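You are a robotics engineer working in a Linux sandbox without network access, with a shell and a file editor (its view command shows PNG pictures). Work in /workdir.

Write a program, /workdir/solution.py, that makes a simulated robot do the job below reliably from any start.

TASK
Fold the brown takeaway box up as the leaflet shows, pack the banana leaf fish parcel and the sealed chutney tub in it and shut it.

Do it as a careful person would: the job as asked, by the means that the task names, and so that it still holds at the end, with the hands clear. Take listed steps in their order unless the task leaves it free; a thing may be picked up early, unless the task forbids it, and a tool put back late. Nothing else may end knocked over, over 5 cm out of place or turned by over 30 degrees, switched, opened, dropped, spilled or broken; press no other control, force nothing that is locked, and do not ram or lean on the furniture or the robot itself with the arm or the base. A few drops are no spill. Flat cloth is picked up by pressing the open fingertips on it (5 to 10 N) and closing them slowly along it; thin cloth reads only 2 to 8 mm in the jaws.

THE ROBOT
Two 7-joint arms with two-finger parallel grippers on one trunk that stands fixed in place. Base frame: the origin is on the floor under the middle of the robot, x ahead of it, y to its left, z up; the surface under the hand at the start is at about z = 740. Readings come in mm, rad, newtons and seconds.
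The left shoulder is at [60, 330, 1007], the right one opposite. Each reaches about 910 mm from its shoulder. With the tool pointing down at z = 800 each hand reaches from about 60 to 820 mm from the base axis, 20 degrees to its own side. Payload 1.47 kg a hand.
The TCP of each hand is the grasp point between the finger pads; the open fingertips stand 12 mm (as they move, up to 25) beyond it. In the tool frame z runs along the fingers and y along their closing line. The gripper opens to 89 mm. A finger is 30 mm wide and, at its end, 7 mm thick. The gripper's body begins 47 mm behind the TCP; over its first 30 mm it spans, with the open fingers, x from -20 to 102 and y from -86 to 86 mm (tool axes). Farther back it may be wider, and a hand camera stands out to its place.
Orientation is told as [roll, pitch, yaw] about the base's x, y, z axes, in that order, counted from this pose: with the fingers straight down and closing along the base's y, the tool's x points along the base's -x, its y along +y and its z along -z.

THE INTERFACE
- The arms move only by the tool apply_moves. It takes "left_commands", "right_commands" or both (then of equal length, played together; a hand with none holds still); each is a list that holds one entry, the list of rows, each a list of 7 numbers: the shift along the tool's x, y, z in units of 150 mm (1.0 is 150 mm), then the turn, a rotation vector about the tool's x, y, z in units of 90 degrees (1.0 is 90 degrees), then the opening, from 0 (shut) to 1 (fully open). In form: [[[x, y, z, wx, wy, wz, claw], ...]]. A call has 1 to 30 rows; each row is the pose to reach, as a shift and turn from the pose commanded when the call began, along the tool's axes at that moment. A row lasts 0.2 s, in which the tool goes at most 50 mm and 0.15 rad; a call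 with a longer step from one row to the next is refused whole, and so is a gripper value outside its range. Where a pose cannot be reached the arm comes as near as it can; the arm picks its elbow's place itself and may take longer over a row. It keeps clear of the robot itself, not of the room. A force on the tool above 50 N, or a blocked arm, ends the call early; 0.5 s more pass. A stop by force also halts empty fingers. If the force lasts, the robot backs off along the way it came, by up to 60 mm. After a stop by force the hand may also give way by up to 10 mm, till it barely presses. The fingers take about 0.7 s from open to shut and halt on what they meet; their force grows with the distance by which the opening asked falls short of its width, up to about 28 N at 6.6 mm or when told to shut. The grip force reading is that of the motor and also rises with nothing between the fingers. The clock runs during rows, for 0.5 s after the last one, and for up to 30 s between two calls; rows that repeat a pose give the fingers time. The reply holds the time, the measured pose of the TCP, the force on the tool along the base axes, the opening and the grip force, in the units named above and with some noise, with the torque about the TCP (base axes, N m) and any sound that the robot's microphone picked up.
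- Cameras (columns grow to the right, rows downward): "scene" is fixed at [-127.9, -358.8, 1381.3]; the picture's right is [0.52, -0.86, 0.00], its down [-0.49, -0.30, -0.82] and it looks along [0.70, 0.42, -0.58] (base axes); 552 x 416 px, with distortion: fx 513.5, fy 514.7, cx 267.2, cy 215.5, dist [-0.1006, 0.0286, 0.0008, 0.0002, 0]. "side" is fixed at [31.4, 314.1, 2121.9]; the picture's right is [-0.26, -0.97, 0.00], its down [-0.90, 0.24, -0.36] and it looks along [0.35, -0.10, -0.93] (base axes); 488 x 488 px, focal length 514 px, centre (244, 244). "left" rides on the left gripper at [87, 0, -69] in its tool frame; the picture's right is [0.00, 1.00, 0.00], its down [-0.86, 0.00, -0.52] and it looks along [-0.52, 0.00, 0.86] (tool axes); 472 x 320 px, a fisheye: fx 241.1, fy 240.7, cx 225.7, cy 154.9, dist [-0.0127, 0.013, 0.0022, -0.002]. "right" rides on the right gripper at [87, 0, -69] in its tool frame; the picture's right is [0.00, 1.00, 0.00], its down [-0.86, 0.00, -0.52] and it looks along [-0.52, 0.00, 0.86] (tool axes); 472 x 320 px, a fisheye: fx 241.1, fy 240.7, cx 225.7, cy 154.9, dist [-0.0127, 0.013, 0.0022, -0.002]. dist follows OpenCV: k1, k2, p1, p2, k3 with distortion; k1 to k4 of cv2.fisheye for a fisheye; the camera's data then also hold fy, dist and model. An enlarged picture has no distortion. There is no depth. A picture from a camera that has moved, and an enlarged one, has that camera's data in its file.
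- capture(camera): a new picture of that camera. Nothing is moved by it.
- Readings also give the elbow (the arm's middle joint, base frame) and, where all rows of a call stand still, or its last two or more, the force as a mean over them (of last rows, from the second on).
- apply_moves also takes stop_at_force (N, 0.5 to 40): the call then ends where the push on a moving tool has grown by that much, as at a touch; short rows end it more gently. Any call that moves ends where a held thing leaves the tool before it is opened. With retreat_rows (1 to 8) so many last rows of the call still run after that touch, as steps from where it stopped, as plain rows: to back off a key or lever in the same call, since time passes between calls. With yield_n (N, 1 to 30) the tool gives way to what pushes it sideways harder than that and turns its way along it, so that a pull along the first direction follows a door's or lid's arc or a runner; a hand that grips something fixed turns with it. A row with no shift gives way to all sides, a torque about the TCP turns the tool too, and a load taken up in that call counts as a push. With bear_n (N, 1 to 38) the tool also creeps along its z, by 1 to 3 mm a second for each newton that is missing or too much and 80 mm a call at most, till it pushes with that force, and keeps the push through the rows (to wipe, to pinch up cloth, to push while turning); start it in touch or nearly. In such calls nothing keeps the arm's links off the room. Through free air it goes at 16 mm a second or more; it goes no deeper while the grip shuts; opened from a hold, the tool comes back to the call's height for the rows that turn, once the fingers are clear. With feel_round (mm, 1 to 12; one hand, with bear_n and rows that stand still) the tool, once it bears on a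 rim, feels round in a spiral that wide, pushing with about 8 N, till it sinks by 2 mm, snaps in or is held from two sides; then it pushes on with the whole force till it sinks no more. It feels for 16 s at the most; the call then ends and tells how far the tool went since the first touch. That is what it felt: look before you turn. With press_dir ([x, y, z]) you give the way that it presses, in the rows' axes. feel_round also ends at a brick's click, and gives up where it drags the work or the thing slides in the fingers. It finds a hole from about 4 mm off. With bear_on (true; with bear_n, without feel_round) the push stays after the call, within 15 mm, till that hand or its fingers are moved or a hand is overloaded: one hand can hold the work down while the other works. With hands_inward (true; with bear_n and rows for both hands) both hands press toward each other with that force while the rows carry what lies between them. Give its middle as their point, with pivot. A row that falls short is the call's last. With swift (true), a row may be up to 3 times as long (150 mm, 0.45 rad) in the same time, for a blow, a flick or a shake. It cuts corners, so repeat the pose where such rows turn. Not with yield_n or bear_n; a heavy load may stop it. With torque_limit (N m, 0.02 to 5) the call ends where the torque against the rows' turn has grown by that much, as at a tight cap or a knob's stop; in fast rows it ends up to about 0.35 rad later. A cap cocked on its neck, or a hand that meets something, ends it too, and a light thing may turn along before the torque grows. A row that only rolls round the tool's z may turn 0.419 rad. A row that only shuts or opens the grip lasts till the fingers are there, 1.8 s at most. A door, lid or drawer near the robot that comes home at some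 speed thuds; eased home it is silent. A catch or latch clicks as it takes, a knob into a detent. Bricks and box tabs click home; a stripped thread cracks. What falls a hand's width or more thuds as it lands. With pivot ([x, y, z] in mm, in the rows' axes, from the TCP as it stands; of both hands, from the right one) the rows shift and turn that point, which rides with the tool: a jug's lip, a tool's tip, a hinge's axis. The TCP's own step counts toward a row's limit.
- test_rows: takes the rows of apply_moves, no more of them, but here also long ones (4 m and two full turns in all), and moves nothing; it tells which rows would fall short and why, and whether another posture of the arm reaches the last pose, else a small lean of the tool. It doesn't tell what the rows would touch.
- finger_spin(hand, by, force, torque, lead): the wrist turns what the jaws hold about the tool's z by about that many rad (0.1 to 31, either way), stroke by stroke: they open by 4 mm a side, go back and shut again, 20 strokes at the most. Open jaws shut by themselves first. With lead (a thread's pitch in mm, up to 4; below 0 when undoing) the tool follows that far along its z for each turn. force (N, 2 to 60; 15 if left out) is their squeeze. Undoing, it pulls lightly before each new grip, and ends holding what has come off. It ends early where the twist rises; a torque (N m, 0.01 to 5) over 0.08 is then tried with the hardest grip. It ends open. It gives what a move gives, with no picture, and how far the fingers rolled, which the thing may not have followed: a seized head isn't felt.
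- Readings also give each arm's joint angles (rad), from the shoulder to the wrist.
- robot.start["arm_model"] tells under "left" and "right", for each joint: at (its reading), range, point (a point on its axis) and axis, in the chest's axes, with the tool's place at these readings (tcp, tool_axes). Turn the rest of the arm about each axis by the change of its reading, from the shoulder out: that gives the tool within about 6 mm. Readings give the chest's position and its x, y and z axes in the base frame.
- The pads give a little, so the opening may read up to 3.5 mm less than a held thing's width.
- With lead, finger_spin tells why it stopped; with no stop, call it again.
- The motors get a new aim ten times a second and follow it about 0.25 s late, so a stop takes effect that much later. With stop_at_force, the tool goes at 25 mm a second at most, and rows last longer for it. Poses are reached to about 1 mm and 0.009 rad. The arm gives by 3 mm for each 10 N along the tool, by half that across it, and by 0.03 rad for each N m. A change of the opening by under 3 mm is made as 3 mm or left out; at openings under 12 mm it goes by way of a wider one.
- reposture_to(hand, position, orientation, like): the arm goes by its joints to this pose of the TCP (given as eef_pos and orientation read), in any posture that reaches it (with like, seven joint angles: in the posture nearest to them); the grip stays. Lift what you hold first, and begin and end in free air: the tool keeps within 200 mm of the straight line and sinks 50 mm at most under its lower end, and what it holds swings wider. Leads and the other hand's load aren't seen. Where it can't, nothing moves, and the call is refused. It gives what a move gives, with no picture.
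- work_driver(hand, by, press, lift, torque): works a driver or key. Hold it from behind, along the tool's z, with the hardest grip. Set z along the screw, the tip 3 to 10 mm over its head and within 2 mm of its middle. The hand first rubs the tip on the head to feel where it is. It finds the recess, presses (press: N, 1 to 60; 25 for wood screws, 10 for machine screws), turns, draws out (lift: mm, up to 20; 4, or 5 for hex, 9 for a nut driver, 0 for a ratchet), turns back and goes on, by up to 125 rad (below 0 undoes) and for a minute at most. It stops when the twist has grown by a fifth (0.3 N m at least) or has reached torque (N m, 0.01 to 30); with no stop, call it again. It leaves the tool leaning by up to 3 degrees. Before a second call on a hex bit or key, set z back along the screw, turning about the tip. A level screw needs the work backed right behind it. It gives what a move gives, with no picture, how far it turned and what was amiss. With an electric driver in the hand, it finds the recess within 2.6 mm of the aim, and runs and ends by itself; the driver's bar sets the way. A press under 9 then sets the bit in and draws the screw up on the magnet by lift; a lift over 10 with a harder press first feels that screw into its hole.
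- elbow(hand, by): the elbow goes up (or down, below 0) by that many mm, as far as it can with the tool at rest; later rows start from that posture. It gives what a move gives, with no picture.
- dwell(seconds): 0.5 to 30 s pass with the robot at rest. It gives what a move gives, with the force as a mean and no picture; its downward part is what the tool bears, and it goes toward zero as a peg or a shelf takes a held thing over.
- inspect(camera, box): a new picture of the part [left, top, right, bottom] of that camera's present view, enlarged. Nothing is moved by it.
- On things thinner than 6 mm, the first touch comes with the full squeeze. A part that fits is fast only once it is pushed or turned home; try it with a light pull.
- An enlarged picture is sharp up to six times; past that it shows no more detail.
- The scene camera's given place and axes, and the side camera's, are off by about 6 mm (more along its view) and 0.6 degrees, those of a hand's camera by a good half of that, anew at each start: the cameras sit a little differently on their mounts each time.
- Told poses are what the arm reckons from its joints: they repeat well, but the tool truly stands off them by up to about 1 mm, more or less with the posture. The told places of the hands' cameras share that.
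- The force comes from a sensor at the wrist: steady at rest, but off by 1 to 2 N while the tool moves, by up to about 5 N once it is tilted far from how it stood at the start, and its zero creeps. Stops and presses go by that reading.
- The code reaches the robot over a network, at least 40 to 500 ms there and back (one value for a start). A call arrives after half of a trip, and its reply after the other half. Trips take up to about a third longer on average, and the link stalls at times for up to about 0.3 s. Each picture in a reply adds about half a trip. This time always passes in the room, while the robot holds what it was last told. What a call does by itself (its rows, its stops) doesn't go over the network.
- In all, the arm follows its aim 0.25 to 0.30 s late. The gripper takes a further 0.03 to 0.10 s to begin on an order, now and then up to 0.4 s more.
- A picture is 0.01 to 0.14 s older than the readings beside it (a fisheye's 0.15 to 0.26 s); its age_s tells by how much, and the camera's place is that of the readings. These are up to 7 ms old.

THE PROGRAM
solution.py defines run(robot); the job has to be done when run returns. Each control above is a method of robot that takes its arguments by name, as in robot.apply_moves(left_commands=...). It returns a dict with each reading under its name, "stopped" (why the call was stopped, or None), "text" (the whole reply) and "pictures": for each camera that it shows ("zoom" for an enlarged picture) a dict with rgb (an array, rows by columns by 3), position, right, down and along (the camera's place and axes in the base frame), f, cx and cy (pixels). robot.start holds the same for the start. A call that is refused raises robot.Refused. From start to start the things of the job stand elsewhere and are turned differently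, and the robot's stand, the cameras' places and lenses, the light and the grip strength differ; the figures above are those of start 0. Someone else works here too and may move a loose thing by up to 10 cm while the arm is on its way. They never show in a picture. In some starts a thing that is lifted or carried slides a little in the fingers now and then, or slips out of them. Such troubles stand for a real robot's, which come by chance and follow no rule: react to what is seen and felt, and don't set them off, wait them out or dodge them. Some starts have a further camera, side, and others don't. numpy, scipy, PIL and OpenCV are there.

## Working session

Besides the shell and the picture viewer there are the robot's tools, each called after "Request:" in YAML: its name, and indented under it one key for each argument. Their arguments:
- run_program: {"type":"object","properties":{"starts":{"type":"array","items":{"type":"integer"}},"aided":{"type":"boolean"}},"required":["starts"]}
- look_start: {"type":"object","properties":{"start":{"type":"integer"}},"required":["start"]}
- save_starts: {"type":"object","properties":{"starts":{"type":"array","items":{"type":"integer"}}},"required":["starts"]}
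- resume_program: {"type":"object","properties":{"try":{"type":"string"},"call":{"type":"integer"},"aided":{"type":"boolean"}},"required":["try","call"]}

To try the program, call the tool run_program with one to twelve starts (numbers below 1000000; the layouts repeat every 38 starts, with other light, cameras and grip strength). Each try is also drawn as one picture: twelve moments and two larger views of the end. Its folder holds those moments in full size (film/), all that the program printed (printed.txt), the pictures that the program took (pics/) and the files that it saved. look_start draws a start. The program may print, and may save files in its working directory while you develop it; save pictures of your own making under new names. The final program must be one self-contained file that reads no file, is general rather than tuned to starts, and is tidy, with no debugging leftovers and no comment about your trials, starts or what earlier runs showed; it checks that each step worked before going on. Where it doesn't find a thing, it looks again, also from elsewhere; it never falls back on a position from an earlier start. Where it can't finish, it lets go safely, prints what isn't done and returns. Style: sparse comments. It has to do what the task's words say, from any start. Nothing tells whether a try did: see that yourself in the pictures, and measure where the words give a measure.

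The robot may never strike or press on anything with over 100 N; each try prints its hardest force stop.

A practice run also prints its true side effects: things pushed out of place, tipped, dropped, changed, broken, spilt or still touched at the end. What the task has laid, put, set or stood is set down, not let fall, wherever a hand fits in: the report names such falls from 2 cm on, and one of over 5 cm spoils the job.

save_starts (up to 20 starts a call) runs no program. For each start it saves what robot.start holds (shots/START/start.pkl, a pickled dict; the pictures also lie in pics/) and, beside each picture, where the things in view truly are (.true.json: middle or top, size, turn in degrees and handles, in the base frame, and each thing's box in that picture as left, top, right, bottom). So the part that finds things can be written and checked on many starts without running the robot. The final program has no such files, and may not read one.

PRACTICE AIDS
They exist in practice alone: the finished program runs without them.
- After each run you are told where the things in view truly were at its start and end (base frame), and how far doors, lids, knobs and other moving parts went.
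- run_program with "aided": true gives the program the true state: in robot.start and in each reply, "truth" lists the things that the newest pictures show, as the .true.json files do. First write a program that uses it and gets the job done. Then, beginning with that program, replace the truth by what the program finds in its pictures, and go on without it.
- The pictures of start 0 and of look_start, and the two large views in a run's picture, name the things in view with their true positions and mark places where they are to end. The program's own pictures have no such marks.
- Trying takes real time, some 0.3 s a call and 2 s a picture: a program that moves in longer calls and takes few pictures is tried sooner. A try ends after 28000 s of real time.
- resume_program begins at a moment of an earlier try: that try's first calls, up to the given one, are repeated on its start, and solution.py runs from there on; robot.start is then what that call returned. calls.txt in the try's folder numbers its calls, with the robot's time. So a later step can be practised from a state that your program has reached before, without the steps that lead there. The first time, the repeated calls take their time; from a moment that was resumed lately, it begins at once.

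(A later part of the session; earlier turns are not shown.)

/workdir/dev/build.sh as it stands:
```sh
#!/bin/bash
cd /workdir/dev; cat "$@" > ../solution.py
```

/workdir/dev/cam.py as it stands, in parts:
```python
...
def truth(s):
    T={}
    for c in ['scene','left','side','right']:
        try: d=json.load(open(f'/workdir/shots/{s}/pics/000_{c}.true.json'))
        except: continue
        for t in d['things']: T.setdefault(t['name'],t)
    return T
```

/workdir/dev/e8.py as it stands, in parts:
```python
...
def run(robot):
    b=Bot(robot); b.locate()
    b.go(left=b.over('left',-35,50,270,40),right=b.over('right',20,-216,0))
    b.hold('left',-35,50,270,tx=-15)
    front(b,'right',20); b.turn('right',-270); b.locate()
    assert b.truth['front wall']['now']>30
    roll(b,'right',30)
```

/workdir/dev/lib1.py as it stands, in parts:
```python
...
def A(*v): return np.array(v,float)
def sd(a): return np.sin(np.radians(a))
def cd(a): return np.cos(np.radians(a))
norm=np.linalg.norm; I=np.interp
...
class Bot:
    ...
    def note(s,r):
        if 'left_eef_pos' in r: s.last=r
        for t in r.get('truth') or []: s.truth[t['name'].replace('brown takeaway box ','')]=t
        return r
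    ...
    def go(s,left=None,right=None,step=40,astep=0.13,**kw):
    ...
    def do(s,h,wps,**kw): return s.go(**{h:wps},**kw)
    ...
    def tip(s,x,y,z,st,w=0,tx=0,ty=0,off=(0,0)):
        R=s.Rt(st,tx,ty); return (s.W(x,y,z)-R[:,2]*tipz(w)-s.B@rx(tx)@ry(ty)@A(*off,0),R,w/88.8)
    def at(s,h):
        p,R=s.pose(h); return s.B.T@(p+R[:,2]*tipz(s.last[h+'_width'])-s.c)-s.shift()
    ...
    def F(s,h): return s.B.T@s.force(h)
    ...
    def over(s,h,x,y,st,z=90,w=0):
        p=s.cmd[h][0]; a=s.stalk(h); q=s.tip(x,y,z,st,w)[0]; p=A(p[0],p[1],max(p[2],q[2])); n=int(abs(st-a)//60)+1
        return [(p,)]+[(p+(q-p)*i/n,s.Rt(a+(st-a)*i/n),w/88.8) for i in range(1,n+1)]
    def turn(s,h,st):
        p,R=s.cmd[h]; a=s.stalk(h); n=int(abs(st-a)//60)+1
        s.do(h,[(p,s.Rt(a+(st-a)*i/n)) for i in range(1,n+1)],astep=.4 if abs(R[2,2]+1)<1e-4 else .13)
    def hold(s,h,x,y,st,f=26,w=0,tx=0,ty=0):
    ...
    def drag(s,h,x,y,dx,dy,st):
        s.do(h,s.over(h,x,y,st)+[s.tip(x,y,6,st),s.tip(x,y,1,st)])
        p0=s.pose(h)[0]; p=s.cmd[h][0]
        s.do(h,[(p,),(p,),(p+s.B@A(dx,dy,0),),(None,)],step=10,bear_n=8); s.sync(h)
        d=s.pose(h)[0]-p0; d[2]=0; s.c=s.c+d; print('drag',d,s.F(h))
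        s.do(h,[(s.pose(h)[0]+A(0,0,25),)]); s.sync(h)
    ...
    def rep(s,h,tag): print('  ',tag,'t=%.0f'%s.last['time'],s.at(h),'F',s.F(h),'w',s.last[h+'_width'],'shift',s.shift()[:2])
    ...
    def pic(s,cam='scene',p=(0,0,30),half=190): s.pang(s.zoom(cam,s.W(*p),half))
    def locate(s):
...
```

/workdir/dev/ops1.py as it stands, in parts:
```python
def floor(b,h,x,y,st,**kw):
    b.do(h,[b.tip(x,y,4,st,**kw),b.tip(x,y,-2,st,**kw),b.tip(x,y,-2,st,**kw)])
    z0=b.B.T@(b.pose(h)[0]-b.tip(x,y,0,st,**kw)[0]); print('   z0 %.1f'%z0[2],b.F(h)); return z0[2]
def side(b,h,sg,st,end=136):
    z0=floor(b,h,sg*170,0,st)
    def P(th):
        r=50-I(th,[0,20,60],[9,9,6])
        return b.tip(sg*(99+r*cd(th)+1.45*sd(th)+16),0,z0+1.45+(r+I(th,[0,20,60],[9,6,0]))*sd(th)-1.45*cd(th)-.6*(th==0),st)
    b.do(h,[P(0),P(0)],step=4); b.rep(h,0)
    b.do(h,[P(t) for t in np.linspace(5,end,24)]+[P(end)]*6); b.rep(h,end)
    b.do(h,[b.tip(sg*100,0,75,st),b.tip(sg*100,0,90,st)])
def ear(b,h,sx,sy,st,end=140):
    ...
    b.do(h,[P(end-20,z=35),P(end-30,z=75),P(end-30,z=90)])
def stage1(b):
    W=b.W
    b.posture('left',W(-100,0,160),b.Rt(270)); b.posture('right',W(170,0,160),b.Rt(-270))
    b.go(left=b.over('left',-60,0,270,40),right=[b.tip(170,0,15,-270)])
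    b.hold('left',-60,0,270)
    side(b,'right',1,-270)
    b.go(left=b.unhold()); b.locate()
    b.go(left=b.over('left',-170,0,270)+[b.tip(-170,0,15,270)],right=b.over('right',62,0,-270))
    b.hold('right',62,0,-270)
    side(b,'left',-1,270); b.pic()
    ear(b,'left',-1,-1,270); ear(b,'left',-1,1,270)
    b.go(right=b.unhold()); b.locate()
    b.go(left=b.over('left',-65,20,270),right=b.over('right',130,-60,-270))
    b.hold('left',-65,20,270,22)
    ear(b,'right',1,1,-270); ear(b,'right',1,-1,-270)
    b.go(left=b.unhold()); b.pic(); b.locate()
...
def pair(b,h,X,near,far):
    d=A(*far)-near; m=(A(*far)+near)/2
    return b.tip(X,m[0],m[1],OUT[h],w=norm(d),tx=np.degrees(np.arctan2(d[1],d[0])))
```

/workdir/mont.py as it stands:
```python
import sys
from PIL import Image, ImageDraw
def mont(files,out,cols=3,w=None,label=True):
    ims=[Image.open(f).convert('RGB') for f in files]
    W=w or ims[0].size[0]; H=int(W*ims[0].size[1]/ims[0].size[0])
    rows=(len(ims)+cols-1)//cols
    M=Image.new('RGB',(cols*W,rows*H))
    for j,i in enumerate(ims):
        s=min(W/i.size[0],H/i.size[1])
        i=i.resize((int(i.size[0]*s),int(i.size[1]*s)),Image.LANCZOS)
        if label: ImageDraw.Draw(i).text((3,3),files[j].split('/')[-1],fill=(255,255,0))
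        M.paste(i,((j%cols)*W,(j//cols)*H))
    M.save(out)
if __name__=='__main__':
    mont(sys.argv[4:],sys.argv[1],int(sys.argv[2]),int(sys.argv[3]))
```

View /workdir/pics/a.png

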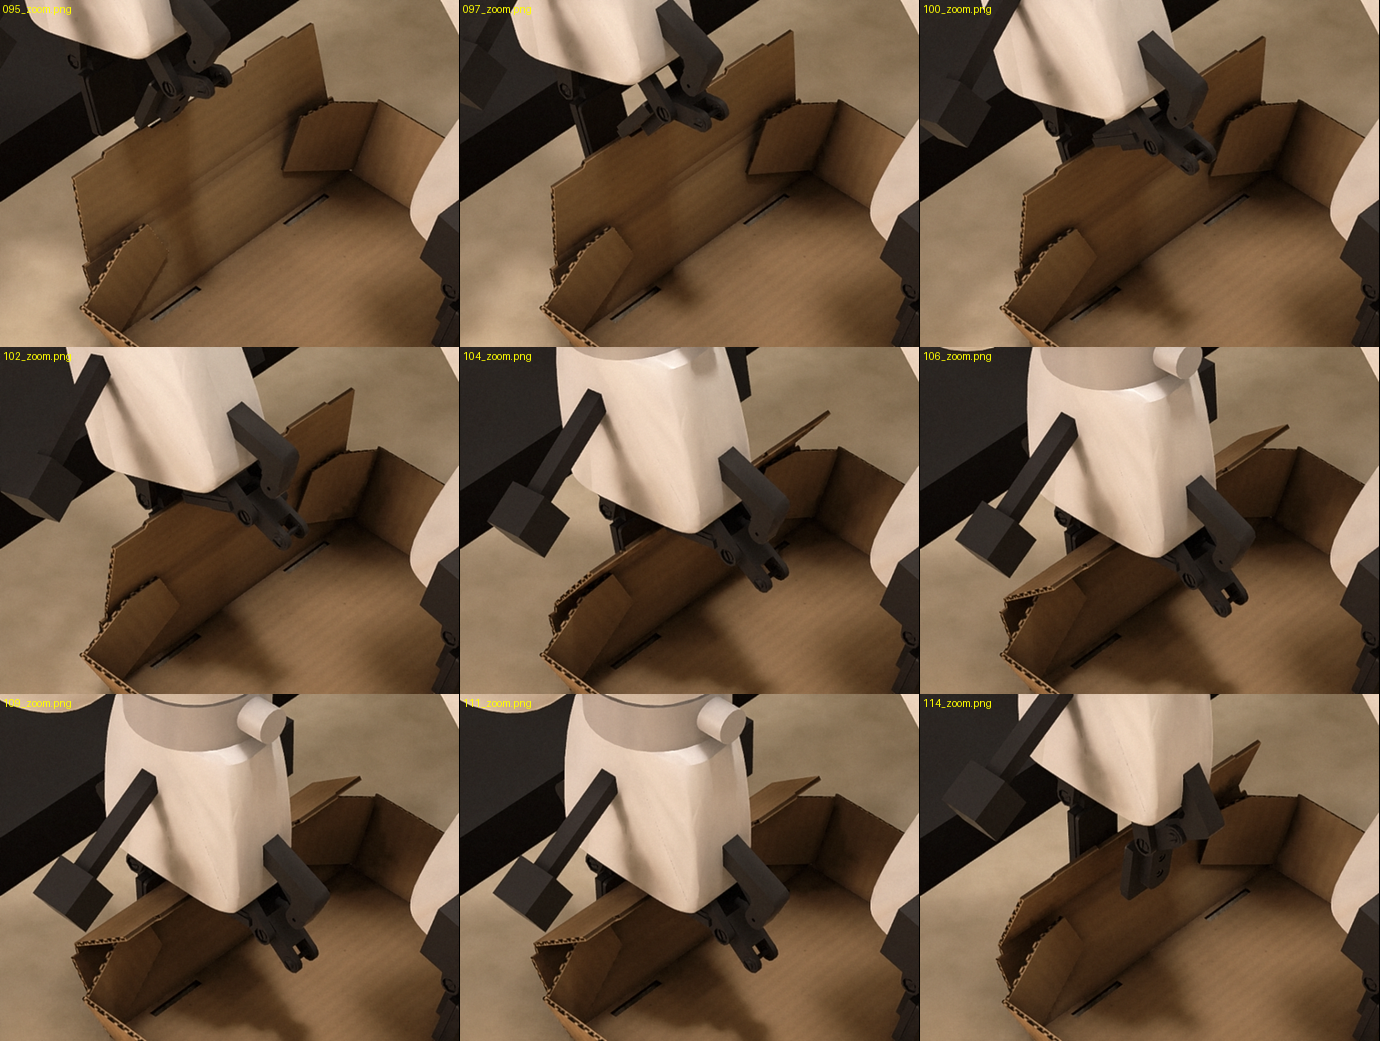

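```bash
cd /workdir; cat > dev/e9.py <<'E'
def crank(b,h,X):
    st=OUT[h]; z0=floor(b,h,X,-208,st)
    b.do(h,[b.tip(X,-189,z0-.6,st)]*2,step=4); b.rep(h,0); ref=b.at(h)[1]+191
    K=np.array([(0,0,8),(2,2,7.5),(5,4,7),(10,10,5.5),(14,16,5),(18,22,4),(22,30,4),(26,36,4),(33,41,4),(40,44,4),(50,46,4),(60,48,4),(70,49,4),(80,50,5),(90,55,6),(92,65,7),(92,75,8),(92,85,9),(92,95,10),(92,110,11),(92,125,11),(92,140,11),(92,150,11)])
    def P(a,s,pre):
        f=a+s; r=54.4-pre
        return b.tip(X,-86.6-50*cd(a)-r*cd(f)-1.45*sd(f)+ref+I(f,[170,200],[0,12]),z0+1.45+50*sd(a)+r*sd(f)-1.45*cd(f),st)
    for i,j in ((0,6),(6,10),(10,15),(15,19),(19,21),(21,23)):
        b.do(h,[P(*k) for k in K[i:j]],step=7); b.rep(h,K[j-1]); b.pic(p=(0,-90,50),half=130)
    b.do(h,[P(*k) for k in K[21:14:-2]]+[b.tip(X,-75,125,st)]); b.pic(p=(0,-90,50),half=130)
def clamp(b,h,X):
    def N(y,z,w,t): return pair(b,h,X,A(y,z),A(y+w*cd(t),z+w*sd(t)))
    p=N(-142,24,86,38); b.do(h,[(p[0]+A(0,0,60),p[1],p[2]),p])
    b.do(h,[N(-120,28,86,38),N(-88,32,80,38),N(-88,32,62,36)],step=10); b.rep(h,'up'); b.pic(p=(0,-90,50),half=130)
    for seg in ([(-88,32,54,28),(-88,32,51,20)],[(-88,28,48,14),(-88,22,44,9)],[(-88,16,36,5),(-88,12,27,2)],[(-88,10,18,0),(-88,10,0,0),(-88,10,0,0)]):
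        b.do(h,[N(*k) if k[2] else b.tip(X,-83,10,OUT[h]) for k in seg],step=5,astep=.07); b.rep(h,seg[-1]); b.pic(p=(0,-90,50),half=130)
    b.do(h,[b.tip(X,-83,12,OUT[h],35)]*3); b.do(h,[b.tip(X,-83,80,OUT[h],35)]); b.pic(p=(0,-90,50),half=130)
def run(robot):
    b=Bot(robot); b.locate()
    b.go(left=b.over('left',-35,50,270,40),right=b.over('right',20,-208,0,120)); b.turn('right',-270)
    b.hold('left',-35,50,270,tx=-15)
    crank(b,'right',15); b.locate()
    assert b.truth['front wall']['now']>30
    clamp(b,'right',30)
E
dev/build.sh lib1.py ops1.py e9.py
```

```text
(no output)
```

Request:
resume_program:
  try: "020_start28"
  call: 49
  aided: true

```text
start 28: the program crashed; ended at 136 s after 24 calls; force stops 0; side effects: fish box is still touched; picture: runs/023_start28/film.png
truly, at the start (base frame, mm): brown takeaway box middle [394.0, 131.0, 741.0], turned -92.0 degrees; banana leaf fish parcel middle [328.0, -192.0, 758.0], turned 137.0 degrees; brown takeaway box inside top [396.0, 131.0, 743.0], turned -92.0 degrees; sealed chutney tub middle [393.0, -122.0, 760.0], turned 137.0 degrees; small steel tray middle [352.0, -166.0, 746.0], turned 137.0 degrees; brown takeaway box back wall middle [506.0, 127.0, 741.0], turned to -0.0 degrees (shut 90.0, open 0.0); brown takeaway box right back ear middle [501.0, 4.0, 741.0], turned to 0.0 degrees (shut 90.0, open 0.0); brown takeaway box right side middle [390.0, 7.0, 741.0], turned to 0.0 degrees (shut 90.0, open 0.0); brown takeaway box left side middle [398.0, 255.0, 741.0], turned to 0.0 degrees (shut 90.0, open 0.0); brown takeaway box left back ear middle [509.0, 251.0, 741.0], turned to 0.0 degrees (shut 90.0, open 0.0); brown takeaway box front wall middle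 [282.0, 135.0, 741.0], turned to -0.0 degrees (shut 90.0, open 0.0); brown takeaway box left front ear middle [286.0, 259.0, 741.0], turned to -0.0 degrees (shut 90.0, open 0.0); brown takeaway box lid middle [612.0, 124.0, 741.0], turned to 0.0 degrees (shut 90.0, open 0.0); brown takeaway box wall top middle [254.0, 136.0, 741.0], turned to -0.0 degrees (shut 90.0, open 0.0); brown takeaway box right front ear middle [277.0, 11.0, 741.0], turned to -0.0 degrees (shut 90.0, open 0.0); brown takeaway box right lid wing middle [612.0, 10.0, 741.0], turned to 0.0 degrees (shut 90.0, open 0.0)
truly, at the end (base frame, mm): brown takeaway box middle [421.0, 128.0, 741.0], turned -92.0 degrees; banana leaf fish parcel middle [328.0, -192.0, 758.0], turned 137.0 degrees; brown takeaway box inside top [423.0, 128.0, 743.0], turned -92.0 degrees; sealed chutney tub middle [393.0, -122.0, 760.0], turned 137.0 degrees; brown takeaway box left back ear middle [517.0, 210.0, 775.0], turned to 69.4 degrees (shut 90.0, open 0.0); brown takeaway box back wall middle [533.0, 124.0, 741.0], turned to 0.2 degrees (shut 90.0, open 0.0); brown takeaway box left side middle [425.0, 237.0, 764.0], turned to 65.6 degrees (shut 90.0, open 0.0); brown takeaway box right back ear middle [512.0, 40.0, 775.0], turned to 67.9 degrees (shut 90.0, open 0.0); brown takeaway box right front ear middle [324.0, 47.0, 775.0], turned to 67.6 degrees (shut 90.0, open 0.0); brown takeaway box left front ear middle [330.0, 215.0, 776.0], turned to 68.5 degrees (shut 90.0, open 0.0); brown takeaway box front wall middle [309.0, 131.0, 742.0], turned to 0.3 degrees (shut 90.0, open 0.0); brown takeaway box right side middle [418.0, 19.0, 765.0], turned to 66.4 degrees (shut 90.0, open 0.0); brown takeaway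 box wall top middle [281.0, 132.0, 742.0], turned to 0.3 degrees (shut 90.0, open 0.0); brown takeaway box lid middle [639.0, 121.0, 742.0], turned to -0.2 degrees (shut 90.0, open 0.0); brown takeaway box inner wall middle [253.0, 133.0, 742.0], turned to 0.4 degrees (shut 90.0, open 0.0); brown takeaway box left lid wing middle [646.0, 234.0, 742.0], turned to 0.0 degrees (shut 90.0, open 0.0)
truly, parts that move: brown takeaway box back wall turns from 90 (shut) to 0 (open) degrees: -0 at the start, -0 to 0.2 on the way, 0.2 at the end; brown takeaway box right back ear turns from 90 (shut) to 0 (open) degrees: 0 at the start, 0 to 67.9 on the way, 67.9 at the end; brown takeaway box right side turns from 90 (shut) to 0 (open) degrees: 0 at the start, 0 to 66.4 on the way, 66.4 at the end; brown takeaway box left side turns from 90 (shut) to 0 (open) degrees: 0 at the start, 0 to 65.6 on the way, 65.6 at the end; brown takeaway box left back ear turns from 90 (shut) to 0 (open) degrees: 0 at the start, 0 to 69.4 on the way, 69.4 at the end; brown takeaway box front wall turns from 90 (shut) to 0 (open) degrees: -0 at the start, -0 to 0.4 on the way, 0.3 at the end; brown takeaway box left front ear turns from 90 (shut) to 0 (open) degrees: -0 at the start, -0 to 68.5 on the way, 68.5 at the end; brown takeaway box lid turns from 90 (shut) to 0 (open) degrees: 0 at the start, -0.2 to 0 on the way, -0.2 at the end
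    ([421.0, 128.0, 741.0], -92.0, 0) BW=0 FW=0 IW=0 L=0 LBE=69 LFE=68 LLW=0 LS=65 RBE=67 RFE=67 RS=66 WT=0
hold left [-1.1  0.8] [-1.3 -1.4 29.5]
   z0 -0.4 [ 0.6 -0.7  3.1]
   0 t=117 [  14.7 -196.3   -0.4] F [ 2.2 -9.5  5.2] w 0.0 shift [0.1 0. ]
   [18. 22.  4.] t=120 [  14.6 -180.4   47.9] F [-0.4  0.3 -0.2] w 0.0 shift [0.1 0.3]
    ([421.0, 128.0, 741.0], -92.0, 0) BW=0 FW=0 IW=0 L=0 LBE=69 LFE=68 LLW=0 LS=65 RBE=67 RFE=67 RS=66 WT=0
   [40. 44.  4.] t=123 [  15.  -138.    83.7] F [-0.   0.2  0.2] w 0.0 shift [0.1 0.4]
    ([421.0, 128.0, 741.0], -92.0, 0) BW=0 FW=0 IW=0 L=0 LBE=69 LFE=68 LLW=0 LS=65 RBE=67 RFE=67 RS=66 WT=0
   [90. 55.  6.] t=127 [ 14.5 -53.6  80.6] F [0.  0.  0.1] w 0.0 shift [0.1 0.4]
    ([421.0, 128.0, 741.0], -92.0, 0) BW=0 FW=0 IW=0 L=0 LBE=69 LFE=68 LLW=0 LS=65 RBE=67 RFE=67 RS=66 WT=0
   [92. 95. 10.] t=129 [ 14.4 -40.3  47.6] F [-0.2  0.1  0.3] w 0.0 shift [0.1 0.4]
    ([421.0, 128.0, 741.0], -92.0, 0) BW=0 FW=0 IW=0 L=0 LBE=69 LFE=68 LLW=0 LS=65 RBE=67 RFE=67 RS=66 WT=0
   [ 92. 125.  11.] t=131 [ 14.5 -44.   26.5] F [-0.2  0.1  0.4] w 0.0 shift [0.1 0.4]
    ([421.0, 128.0, 741.0], -92.0, 0) BW=0 FW=0 IW=0 L=0 LBE=69 LFE=68 LLW=0 LS=65 RBE=67 RFE=67 RS=66 WT=0
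   [ 92. 150.  11.] t=133 [ 14.6 -57.5  13.6] F [-0.1  0.2  0.3] w 0.0 shift [0.1 0.4]
    ([421.0, 128.0, 741.0], -92.0, 0) BW=0 FW=0 IW=0 L=0 LBE=69 LFE=68 LLW=0 LS=65 RBE=67 RFE=67 RS=66 WT=0
    ([421.0, 128.0, 741.0], -92.0, 0) BW=0 FW=0 IW=0 L=0 LBE=69 LFE=68 LLW=0 LS=65 RBE=67 RFE=67 RS=66 WT=0
    ([421.0, 128.0, 741.0], -92.0, 0) BW=0 FW=0 IW=0 L=0 LBE=69 LFE=68 LLW=0 LS=65 RBE=67 RFE=67 RS=66 WT=0
Traceback (most recent call last):
  File "solution.py", line 226, in run
    assert b.truth['front wall']['now']>30
           ^^^^^^^^^^^^^^^^^^^^^^^^^^^^^^^
AssertionError
```

```bash
cd /workdir; python3 - <<'E'
s=open('dev/e9.py').read()
s=s.replace("st=OUT[h]; z0=floor(b,h,X,-208,st)","st=0; z0=floor(b,h,X,-216,st)").replace("b.tip(X,-189,z0-.6,st)","b.tip(X,-198.5,z0-.6,st)").replace("I(f,[170,200],[0,12])","I(f,[175,205],[0,26])")
s=s.replace("right=b.over('right',20,-208,0,120)); b.turn('right',-270)","right=b.over('right',20,-216,0))")
s=s.replace("crank(b,'right',15); b.locate()","crank(b,'right',15); b.do('right',[b.tip(40,-200,130,0)]); b.turn('right',-270); b.locate()")
open('dev/e9.py','w').write(s)
E
dev/build.sh lib1.py ops1.py e9.py
```

```text
(no output)
```

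Request:
resume_program:
  try: "020_start28"
  call: 49
  aided: true

```text
start 28: the program ran to its end; ended at 155 s after 39 calls; force stops 4, the hardest at 61 N; side effects: fish box is still touched; picture: runs/024_start28/film.png
truly, at the start (base frame, mm): brown takeaway box middle [394.0, 131.0, 741.0], turned -92.0 degrees; banana leaf fish parcel middle [328.0, -192.0, 758.0], turned 137.0 degrees; brown takeaway box inside top [396.0, 131.0, 743.0], turned -92.0 degrees; sealed chutney tub middle [393.0, -122.0, 760.0], turned 137.0 degrees; small steel tray middle [352.0, -166.0, 746.0], turned 137.0 degrees; brown takeaway box back wall middle [506.0, 127.0, 741.0], turned to -0.0 degrees (shut 90.0, open 0.0); brown takeaway box right back ear middle [501.0, 4.0, 741.0], turned to 0.0 degrees (shut 90.0, open 0.0); brown takeaway box right side middle [390.0, 7.0, 741.0], turned to 0.0 degrees (shut 90.0, open 0.0); brown takeaway box left side middle [398.0, 255.0, 741.0], turned to 0.0 degrees (shut 90.0, open 0.0); brown takeaway box left back ear middle [509.0, 251.0, 741.0], turned to 0.0 degrees (shut 90.0, open 0.0); brown takeaway box front wall middle [282.0, 135.0, 741.0], turned to -0.0 degrees (shut 90.0, open 0.0); brown takeaway box left front ear middle [286.0, 259.0, 741.0], turned to -0.0 degrees (shut 90.0, open 0.0); brown takeaway box lid middle [612.0, 124.0, 741.0], turned to 0.0 degrees (shut 90.0, open 0.0); brown takeaway box wall top middle [254.0, 136.0, 741.0], turned to -0.0 degrees (shut 90.0, open 0.0); brown takeaway box right front ear middle [277.0, 11.0, 741.0], turned to -0.0 degrees (shut 90.0, open 0.0); brown takeaway box right lid wing middle [612.0, 10.0, 741.0], turned to 0.0 degrees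 (shut 90.0, open 0.0)
truly, at the end (base frame, mm): brown takeaway box middle [450.0, 125.0, 741.0], turned -91.0 degrees; banana leaf fish parcel middle [328.0, -192.0, 758.0], turned 137.0 degrees; brown takeaway box inside top [451.0, 125.0, 743.0], turned -91.0 degrees; sealed chutney tub middle [393.0, -122.0, 760.0], turned 137.0 degrees; brown takeaway box inner wall middle [333.0, 126.0, 814.0], turned to 12.1 degrees (shut 90.0, open 0.0); brown takeaway box wall top middle [333.0, 126.0, 786.0], turned to 24.0 degrees (shut 90.0, open 0.0); brown takeaway box left side middle [451.0, 234.0, 765.0], turned to 68.4 degrees (shut 90.0, open 0.0); brown takeaway box left back ear middle [544.0, 208.0, 774.0], turned to 69.1 degrees (shut 90.0, open 0.0); brown takeaway box front wall middle [349.0, 126.0, 762.0], turned to 54.6 degrees (shut 90.0, open 0.0); brown takeaway box right front ear middle [362.0, 45.0, 775.0], turned to 82.3 degrees (shut 90.0, open 0.0); brown takeaway box back wall middle [561.0, 124.0, 741.0], turned to 0.0 degrees (shut 90.0, open 0.0); brown takeaway box left front ear middle [363.0, 207.0, 775.0], turned to 82.3 degrees (shut 90.0, open 0.0); brown takeaway box right back ear middle [543.0, 41.0, 774.0], turned to 67.6 degrees (shut 90.0, open 0.0); brown takeaway box right side middle [449.0, 17.0, 765.0], turned to 69.1 degrees (shut 90.0, open 0.0); brown takeaway box lid middle [668.0, 123.0, 741.0], turned to -0.0 degrees (shut 90.0, open 0.0); brown takeaway box left lid wing middle [672.0, 237.0, 742.0], turned to 0.0 degrees (shut 90.0, open 0.0)
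truly, parts that move: brown takeaway box back wall turns from 90 (shut) to 0 (open) degrees: -0 at the start, -0.1 to 0.2 on the way, 0 at the end; brown takeaway box right back ear turns from 90 (shut) to 0 (open) degrees: 0 at the start, 0 to 67.9 on the way, 67.6 at the end; brown takeaway box right side turns from 90 (shut) to 0 (open) degrees: 0 at the start, 0 to 71.9 on the way, 69.1 at the end; brown takeaway box left side turns from 90 (shut) to 0 (open) degrees: 0 at the start, 0 to 71.8 on the way, 68.4 at the end; brown takeaway box left back ear turns from 90 (shut) to 0 (open) degrees: 0 at the start, 0 to 69.4 on the way, 69.1 at the end; brown takeaway box front wall turns from 90 (shut) to 0 (open) degrees: -0 at the start, -0 to 103.6 on the way, 54.6 at the end; brown takeaway box left front ear turns from 90 (shut) to 0 (open) degrees: -0 at the start, -0 to 143 on the way, 82.3 at the end; brown takeaway box lid turns from 90 (shut) to 0 (open) degrees: 0 at the start, -0.2 to 0.1 on the way, -0 at the end
=70 RBE=67 RFE=143 RS=70 WT=47
  !! ['stopped in row 5 (right hand): the force on the tool passed its limit at 57 N (the readings are from after the stop); the commanded pose is now the measured one']
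   [ 92. 125.  11.] t=128 [  9.9 -43.5  61.3] F [ 1.1 -2.2  5.5] w 0.0 shift [-0.4  1.6]
    ([423.0, 128.0, 741.0], -92.0, 0) BW=0 FW=102 IW=22 L=0 LBE=69 LFE=141 LLW=0 LS=70 RBE=67 RFE=141 RS=70 WT=45
  !! ['stopped in row 6 (right hand): the force on the tool passed its limit at 57 N (the readings are from after the stop); the commanded pose is now the measured one']
   [ 92. 150.  11.] t=130 [  9.6 -42.4  60.8] F [ 1.7 -2.   5.7] w 0.0 shift [-0.8  2.7]
    ([424.0, 128.0, 741.0], -92.0, 0) BW=0 FW=102 IW=25 L=0 LBE=69 LFE=141 LLW=0 LS=71 RBE=67 RFE=141 RS=71 WT=44
  !! ['stopped in row 3 (right hand): the force on the tool passed its limit at 61 N (the readings are from after the stop); the commanded pose is now the measured one']
    ([425.0, 129.0, 741.0], -92.0, 0) BW=0 FW=101 IW=27 L=0 LBE=69 LFE=141 LLW=0 LS=71 RBE=67 RFE=141 RS=71 WT=43
    ([425.0, 129.0, 741.0], -92.0, 0) BW=0 FW=58 IW=12 L=0 LBE=69 LFE=82 LLW=0 LS=69 RBE=67 RFE=82 RS=70 WT=23
  resync right [ 2.2  1.6 -0.2]
   up t=144 [ 31.5 -65.7  50.4] F [ 0.  -0.9 -0.8] w 62.3 shift [0.1 0.5]
    ([430.0, 128.0, 742.0], -91.0, 0) BW=0 FW=73 IW=12 L=0 LBE=69 LFE=82 LLW=0 LS=69 RBE=67 RFE=83 RS=69 WT=23
   (-88, 32, 51, 20) t=146 [ 29.5 -63.6  40.9] F [ 0.3 -0.9 -0.6] w 51.1 shift [0.1 0.2]
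    ([432.0, 128.0, 742.0], -91.0, 0) BW=0 FW=77 IW=12 L=0 LBE=69 LFE=84 LLW=0 LS=68 RBE=67 RFE=84 RS=69 WT=23
   (-88, 22, 44, 9) t=148 [ 29.1 -65.   30. ] F [ 2.7 -1.5  8.1] w 44.4 shift [0.1 0. ]
    ([433.0, 128.0, 741.0], -90.0, 0) BW=0 FW=76 IW=15 L=0 LBE=69 LFE=83 LLW=0 LS=68 RBE=67 RFE=83 RS=69 WT=27
   (-88, 12, 27, 2) t=150 [ 28.4 -72.6  28.5] F [11.1 -7.4 31.2] w 31.8 shift [0.2 0. ]
    ([434.0, 128.0, 741.0], -91.0, 0) BW=0 FW=76 IW=20 L=0 LBE=69 LFE=84 LLW=0 LS=68 RBE=67 RFE=84 RS=69 WT=23
  !! ['stopped in row 3 (right hand): the force on the tool passed its limit at 50 N (the readings are from after the stop); the commanded pose is now the measured one']
   (-88, 10, 0, 0) t=151 [ 25.9 -81.7  28.9] F [-1.9  0.   2.8] w 22.8 shift [-0.1 -0. ]
    ([447.0, 130.0, 741.0], -91.0, 0) BW=0 FW=62 IW=17 L=0 LBE=69 LFE=82 LLW=0 LS=68 RBE=67 RFE=82 RS=69 WT=31
  resync right [-0.1  1.9  1.8]
    ([450.0, 125.0, 741.0], -91.0, 0) BW=0 FW=54 IW=12 L=0 LBE=69 LFE=82 LLW=0 LS=68 RBE=67 RFE=82 RS=69 WT=24
```

```bash
cd /workdir; head -14 runs/024_start28/printed.txt | cut -c1-170; ls runs/024_start28/pics/*zoom.png | tail -13 | head -6 > /tmp/l; python3 mont.py pics/a.png 3 460 $(cat /tmp/l)
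```

```text
    ([421.0, 128.0, 741.0], -92.0, 0) BW=0 FW=0 IW=0 L=0 LBE=69 LFE=68 LLW=0 LS=65 RBE=67 RFE=67 RS=66 WT=0
hold left [-0.3  0.6] [-1.4 -0.1 27.4]
   z0 -0.3 [-0.9  0.2  2. ]
   0 t=114 [  15.8 -206.4   -0.2] F [  1.7 -11.2   4.5] w 0.0 shift [-0.   0.1]
   [18. 22.  4.] t=116 [  16.5 -193.9   46.5] F [ 1.2 -5.4  0.8] w 0.0 shift [-0.   0.5]
    ([421.0, 128.0, 741.0], -92.0, 0) BW=0 FW=16 IW=10 L=0 LBE=69 LFE=68 LLW=0 LS=65 RBE=67 RFE=67 RS=66 WT=11
   [40. 44.  4.] t=119 [  15.1 -149.6   83.2] F [ 0.1 -3.   1.3] w 0.0 shift [-0.   0.5]
    ([421.0, 128.0, 741.0], -92.0, 0) BW=0 FW=44 IW=11 L=0 LBE=69 LFE=68 LLW=0 LS=65 RBE=67 RFE=67 RS=66 WT=23
   [90. 55.  6.] t=123 [ 14.2 -65.   81.8] F [ 0.4 -2.6  3.4] w 0.0 shift [0.2 0.4]
    ([421.0, 128.0, 741.0], -92.0, 0) BW=0 FW=99 IW=11 L=0 LBE=69 LFE=114 LLW=0 LS=64 RBE=67 RFE=114 RS=64 WT=24
   [92. 95. 10.] t=126 [ 14.  -49.2  60.6] F [ 10.  -12.8  23.8] w 0.0 shift [0.1 0.4]
    ([421.0, 128.0, 741.0], -92.0, 0) BW=0 FW=103 IW=18 L=0 LBE=69 LFE=143 LLW=0 LS=70 RBE=67 RFE=143 RS=70 WT=47
  !! ['stopped in row 5 (right hand): the force on the tool passed its limit at 57 N (the readings are from after the stop); the commanded pose is now the measured one']
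   [ 92. 125.  11.] t=128 [  9.9 -43.5  61.3] F [ 1.1 -2.2  5.5] w 0.0 shift [-0.4  1.6]
```

View /workdir/pics/a.png

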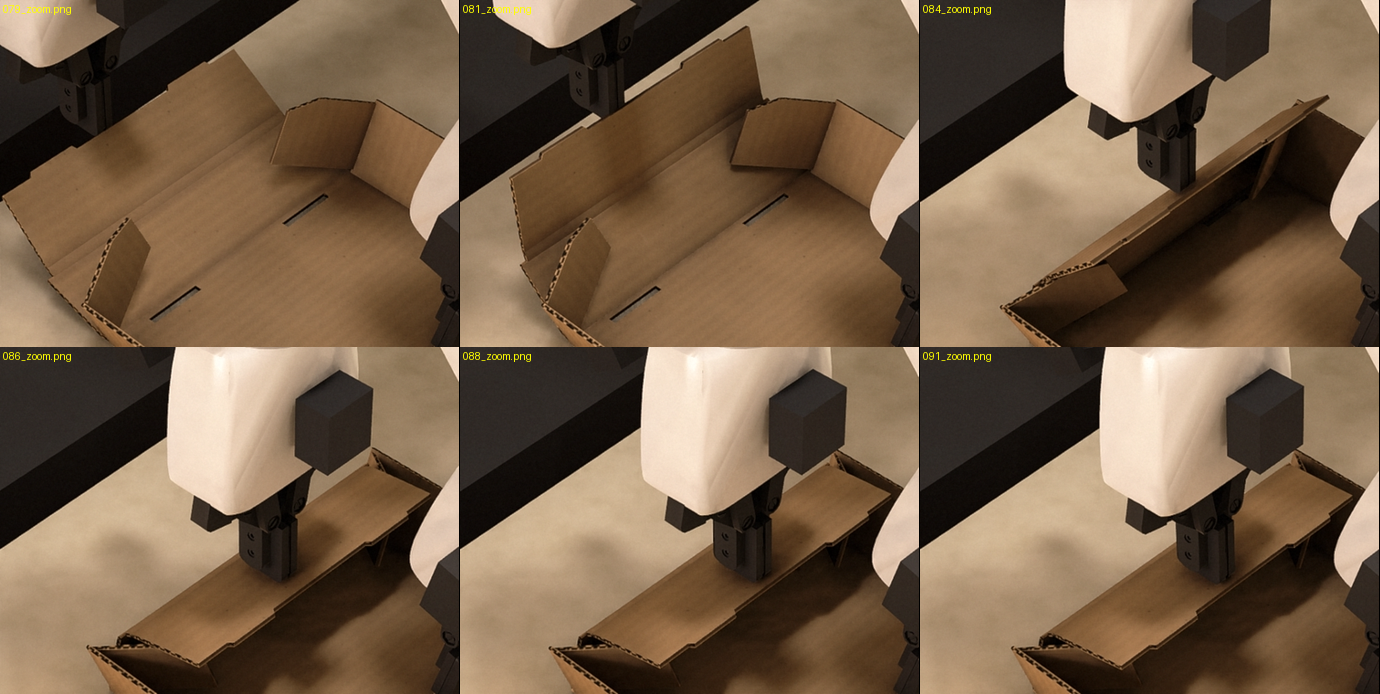

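```bash
cd /workdir; for r in 009_start26 010_start26 010_start28; do echo $r; cut -c1-210 runs/$r/printed.txt | sed "s/'BW': 0, //; s/'L': 0, //; s/'IW': 0, //; s/'WT': 0, //; s/'L[A-Z]*': 0,* *//g; s/shift.*//" | tail -28; done 2>/dev/null | head -70
```

```text
009_start26
 t=7 | l [359.4 187.8 766.3] F[-8.9  6.6 30.7] w0.0 | r [354.7 -46.5 820.5] F[ 0.2  0.  -0.2] w0.0 
pad z0 50.0 [-0.2  0.2  0. ] [176.9  -0.4  59.6]
   up [-0.2  0.3 -0.2] [177.1  -0.5  60.8]
   
    ([359.0, 113.0, 741.0], -91.0, 0) {'RS': 0, 'RBE': 0, 'RFE': 0, 'FW': 0, }
out0 z0 -0.2 [-0.1  0.2  0.1] [151.4   0.2   0.2]
   up [-0.   0.1 -0.1] [151.5   0.3   2.7]
   
    ([359.0, 112.0, 741.0], -91.0, 0) {'RS': 0, 'RBE': 0, 'RFE': 0, 'FW': 0, }
out5 z0 0.6 [3.7 0.9 6.4] [136.5   1.1   3.5]
   up [ 0.1  0.3 -0.1] [132.1  -0.7  18.4]
   
    ([360.0, 112.0, 741.0], -91.0, 0) {'RS': 0, 'RFE': 0, 'RBE': 0, 'FW': 0, }
side0 z0 27.7 [-0.1  0.2  0.1] [159.9 -21.8  37.5]
   up [-0.   0.2  0.1] [160.1 -22.5  42.5]
   
    ([360.0, 112.0, 741.0], -91.0, 0) {'RS': 0, 'RBE': 0, 'FW': 0, 'RFE': 0, 'RLW': 0}
side2 z0 1.6 [ 0.2 -0.3  1.3] [157.6  -1.3   1.4]
   up [-0.2  0.1  0. ] [157.7  -1.9   3.6]
   
    ([360.0, 112.0, 741.0], -91.0, 0) {'RS': 0, 'RBE': 0, 'FW': 0, 'RFE': 0, 'RLW': 0}
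side-3 z0 2.1 [-0.1  0.4 -0.1] [159.1  14.1   4.8]
   up [-0.1 -0.  -0.1] [159.2  13.5   7.1]
   
    ([360.0, 112.0, 741.0], -91.0, 0) {'RS': 0, 'RBE': 0, 'FW': 0, 'RFE': 0, 'RLW': 0, 'IW': 0}
010_start26
posture left [0.44, -0.3, 0.0, 2.68, -0.0, 0.76, -2.72] [0.459, -0.298, -0.019, 2.681, -0.003, 0.763, -2.712] t=2
posture right [0.76, -0.04, 0.0, 2.42, -0.0, 0.76, -2.36] [0.738, -0.038, 0.026, 2.421, 0.002, 0.761, -2.363] t=9
 t=14 | l [359.2 187.9 766.4] F[-10.1   6.   30.5] w0.0 | r [354.2 -47.2 820.4] F[0.  0.2 0.2] w0.0 
side0 z0 0.5 [19.5 -1.   8.9] [147.4   0.1   0.3]
   up [18.3  1.2 -0.7] [144.4   0.3  13.9]
    16.1/-0.7@144.5,14.6 15.0/-0.3@144.4,14.7 13.1/-1.0@144.4,14.7 11.3/-1.6@144.4,14.7 9.4/-2.0@144.4,14.9 7.1/-1.5@144.0,15.6 7.2/-1.4@144.0,15.7
side2 z0 1.7 [17.3 -1.   7.2] [146.5   0.2   0.8]
   up [16.9  1.9  0.9] [143.6   0.2  15.4]
    14.9/0.5@143.5,15.6 12.8/0.0@143.4,15.8 11.2/-0.4@143.0,16.6 10.1/0.1@143.0,16.6 8.4/-0.4@143.0,16.7 6.7/-1.4@143.1,16.6 4.8/-2.0@143.1,16.6 3.4/-1.8@143.4,17.3
side-3 z0 0.4 [19.1 -2.5  9.1] [146.5   0.3   0.2]
   up [15.7  1.3  2. ] [142.3   0.5  14.8]
    14.0/2.2@142.2,15.1 12.1/1.5@142.1,15.1 12.2/1.4@142.1,15.1 10.4/0.9@142.2,15.1 8.2/-0.6@142.3,15.1 6.4/-1.6@142.3,15.1 4.7/-2.1@142.4,15.1 3.3/-2.0@142.8,15.5 3.0/-1.9@143.2,16.4 2.7/-1.6@143.6,16.4
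[0.726, 0.147, 0.031, 2.461, -0.077, 0.571, -0.73]
010_start28
posture left [0.35, -0.2, 0.0, 2.59, 0.0, 0.75, -2.82] [0.368, -0.199, -0.016, 2.592, -0.003, 0.752, -2.817] t=2
posture right [0.74, 0.07, 0.0, 2.29, 0.0, 0.78, -2.36] [0.693, 0.072, 0.051, 2.29, -0.01, 0.78, -2.36] t=3
 t=8 | l [397.1 205.8 767.2] F[-11.1   4.8  28.9] w0.0 | r [388.  -29.1 820.4] F[-0.4  0.2 -0.1] w0.0 
pad z0 0.3 [17.9 -1.7  6.3] [146.8   0.3  -0. ]
   up [15.9  0.8 -0.1] [143.7   0.7  14.3]
    15.1/-0.2@143.5,15.0 13.6/0.2@143.6,15.1 13.2/0.0@143.6,15.1 11.2/-0.7@143.8,15.4 9.0/-1.3@144.0,15.8 9.2/-1.2@144.0,15.8 7.4/-1.0@144.2,15.8 6.3/-1.1@144.5,15.7
out0 z0 -0.1 [20.2 -4.2 10.1] [148.9  -0.   -0.5]
   up [16.4 -0.4  2.1] [144.6   0.5  14.6]
    14.8/1.6@144.5,14.8 12.9/1.0@144.3,15.2 12.7/0.9@144.3,15.3 10.9/0.9@144.3,15.3 8.8/0.2@144.3,15.3 6.3/-1.0@144.2,15.3 6.4/-1.2@144.2,15.3 3.7/-2.0@144.2,15.5 2.1/-3.1@144.4,15.7 1.9/-3.3@144.4,16.0 0.8/-3.
out5 z0 0.6 [27.7 -3.1 11.8] [152.2   1.8   0.2]
   up [22.7 -0.5  7.5] [145.2   2.   17.2]
    20.5/7.8@144.9,17.9 20.4/7.7@144.8,17.9 18.4/6.7@144.8,17.9 15.6/5.2@145.0,17.7 14.6/4.4@145.2,17.3 12.0/2.4@145.2,17.4 9.5/1.1@145.1,17.5 8.5/1.1@145.2,17.5 6.8/0.4@145.2,17.7 5.9/-0.3@145.3,17.7
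[0.576, 0.22, 0.14, 2.396, 0.07, 0.473, -2.456]
```

```bash
cd /workdir; cut -c1-230 runs/012_start28/printed.txt | sed "s/'BW': 0, //; s/'L': 0, //; s/'IW': 0, //; s/'WT': 0, //; s/'L[A-Z]*': 0,* *//g; s/shift.*//; s/'FW': 0, //; s/(\[.*\], -9[0-9].0, 0)//" | tail -32
```

```text
   60 t=25 [143.9  -0.6  41.2] F [12.4 -3.7 10.3] 
   90 t=27 [112.   -0.3  50.5] F [ 2.6 -4.1 14.7] 
     {'RS': 93, 'RBE': 0, 'RFE': 0, }
   75 t=30 [126.6  -0.2  48.9] F [ 4.8 -3.  13.1] 
   60 t=31 [140.   -0.2  43.4] F [ 7.7 -3.  11.2] 
   45 t=33 [150.7  -0.4  35. ] F [ 8.8 -2.1  8.8] 
   30 t=35 [158.1  -0.4  24.5] F [11.8 -1.   7.6] 
     {'RS': 29, 'RBE': 0, 'RFE': 0, }
   60 t=38 [141.2  -0.1  42.7] F [ 8.2 -2.3 10.6] 
   90 t=41 [111.9  -0.   50.6] F [ 2.  -3.  14.7] 
   120 t=43 [89.6  0.  44.2] F [-1.9 -1.1  9.6] 
     {'RS': 120, 'RBE': 0, 'RFE': 0, }
   100 t=46 [103.3   0.   49.3] F [-1.1 -1.2 11.5] 
   80 t=48 [120.5  -0.   50. ] F [ 2.8 -2.9 13.7] 
   55 t=50 [143.5  -0.2  41.2] F [ 7.6 -2.3 11.6] 
     {'RS': 55, 'RBE': 0, 'RFE': 0, }
   90 t=53 [111.3   0.3  50.5] F [ 1.  -1.2 12.8] 
   120 t=55 [89.9 -0.1 44. ] F [-2.1  0.1  9.4] 
   150 t=58 [74.6 -0.  31.4] F [ 0.1 -0.6 11.9] 
     {'RS': 143, 'RBE': -20, 'RFE': -20, }
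   dwell t=69 [74.1 -0.2 30.1] F [-1.  -0.1 10. ] 
   120 t=71 [94.3 -1.9 37.1] F [ 2.1 -0.2  0.5] 
   90 t=74 [114.8  -2.4  41.8] F [ 0.8 -0.1 -0.1] 
   65 t=76 [134.7  -2.1  40.1] F [-0.   0.3  0.2] 
     {'RS': 86, 'RBE': -11, 'RFE': -11, }
     {'RS': 86, 'RBE': -11, 'RFE': -11, }
   120 t=86 [93.9 -2.2 37.1] F [ 1.3 -0.9  0.8] 
   172 t=89 [75.4 -1.9 15.3] F [14.  -6.1 18.2] 
     {'RS': 161, 'RFE': -78, 'RBE': -78, 'RLW': 0}
   120 t=93 [94.2 -2.4 37.3] F [0.7 0.1 1.2] 
   80 t=96 [122.9  -2.4  42.3] F [-0.2  0.2  0. ] 
     {'RS': 91, 'RFE': -39, 'RBE': -39, }
```

```bash
cd /workdir; python3 - <<'E'
s=open('dev/ops1.py').read()
s=s.replace("def side(b,h,sg,st,end=136):","def side(b,h,sg,st,end=140,wait=20):")
s=s.replace("+[P(end)]*6); b.rep(h,end)","+[P(end)]); b.rep(h,end); b.note(b.r.dwell(seconds=wait)); b.pic(p=(sg*90,0,20),half=120)")
s=s.replace("def stage1(b):","def stage1(b,w1,w2):").replace("side(b,'right',1,-270)","side(b,'right',1,-270,wait=w1)").replace("side(b,'left',-1,270)","side(b,'left',-1,270,wait=w2)")
s=s.replace("    b.go(left=b.over('left',-60,0,270,40),right=[b.tip(170,0,15,-270)])","    b.drag('left',0,0,0,450-b.c[0],270); b.locate()\n    b.go(left=b.over('left',-60,0,270,40),right=b.over('right',170,0,-270)+[b.tip(170,0,15,-270)])")
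s=s.replace("b.do(h,[b.tip(sg*100,0,75,st),b.tip(sg*100,0,90,st)])","b.do(h,[P(125),b.tip(sg*120,0,60,st),b.tip(sg*120,0,90,st)])")
open('dev/ops1.py','w').write(s)
s=open('dev/lib1.py').read()
s=s.replace("s.do(h,[(p,),(p,),(p+s.B@A(dx,dy,0),),(None,)],step=10,bear_n=8)","s.do(h,[(p,)]*7+[(p+s.B@A(dx,dy,0),),(None,)],step=10,bear_n=10)")
open('dev/lib1.py','w').write(s)
s=open('dev/e9.py').read()
s=s.replace("b.rep(h,K[j-1]); b.pic(p=(0,-90,50),half=130)","b.rep(h,K[j-1]); b.pic(p=(0,-90,50),half=130)\n        assert norm(b.F(h))<20")
s=s.replace("(15,19),(19,21)","(15,17),(17,19),(19,21)")
s=s[:s.index('def run')]+'''def run(robot):
    b=Bot(robot); b.locate()
    stage1(b,*((20,20) if b.c[0]>380 else (10,30)))
    b.go(left=b.over('left',-70,55,270,120),right=b.over('right',100,-150,-270,120))
    b.turn('right',0)
    b.go(left=b.over('left',-35,50,270,40),right=b.over('right',15,-216,0))
    b.hold('left',-35,50,270,tx=-15)
    crank(b,'right',15); b.do('right',[b.tip(40,-200,130,0)]); b.turn('right',-270); b.locate()
'''
open('dev/e9.py','w').write(s)
E
dev/build.sh lib1.py ops1.py e9.py
```

```text
(no output)
```

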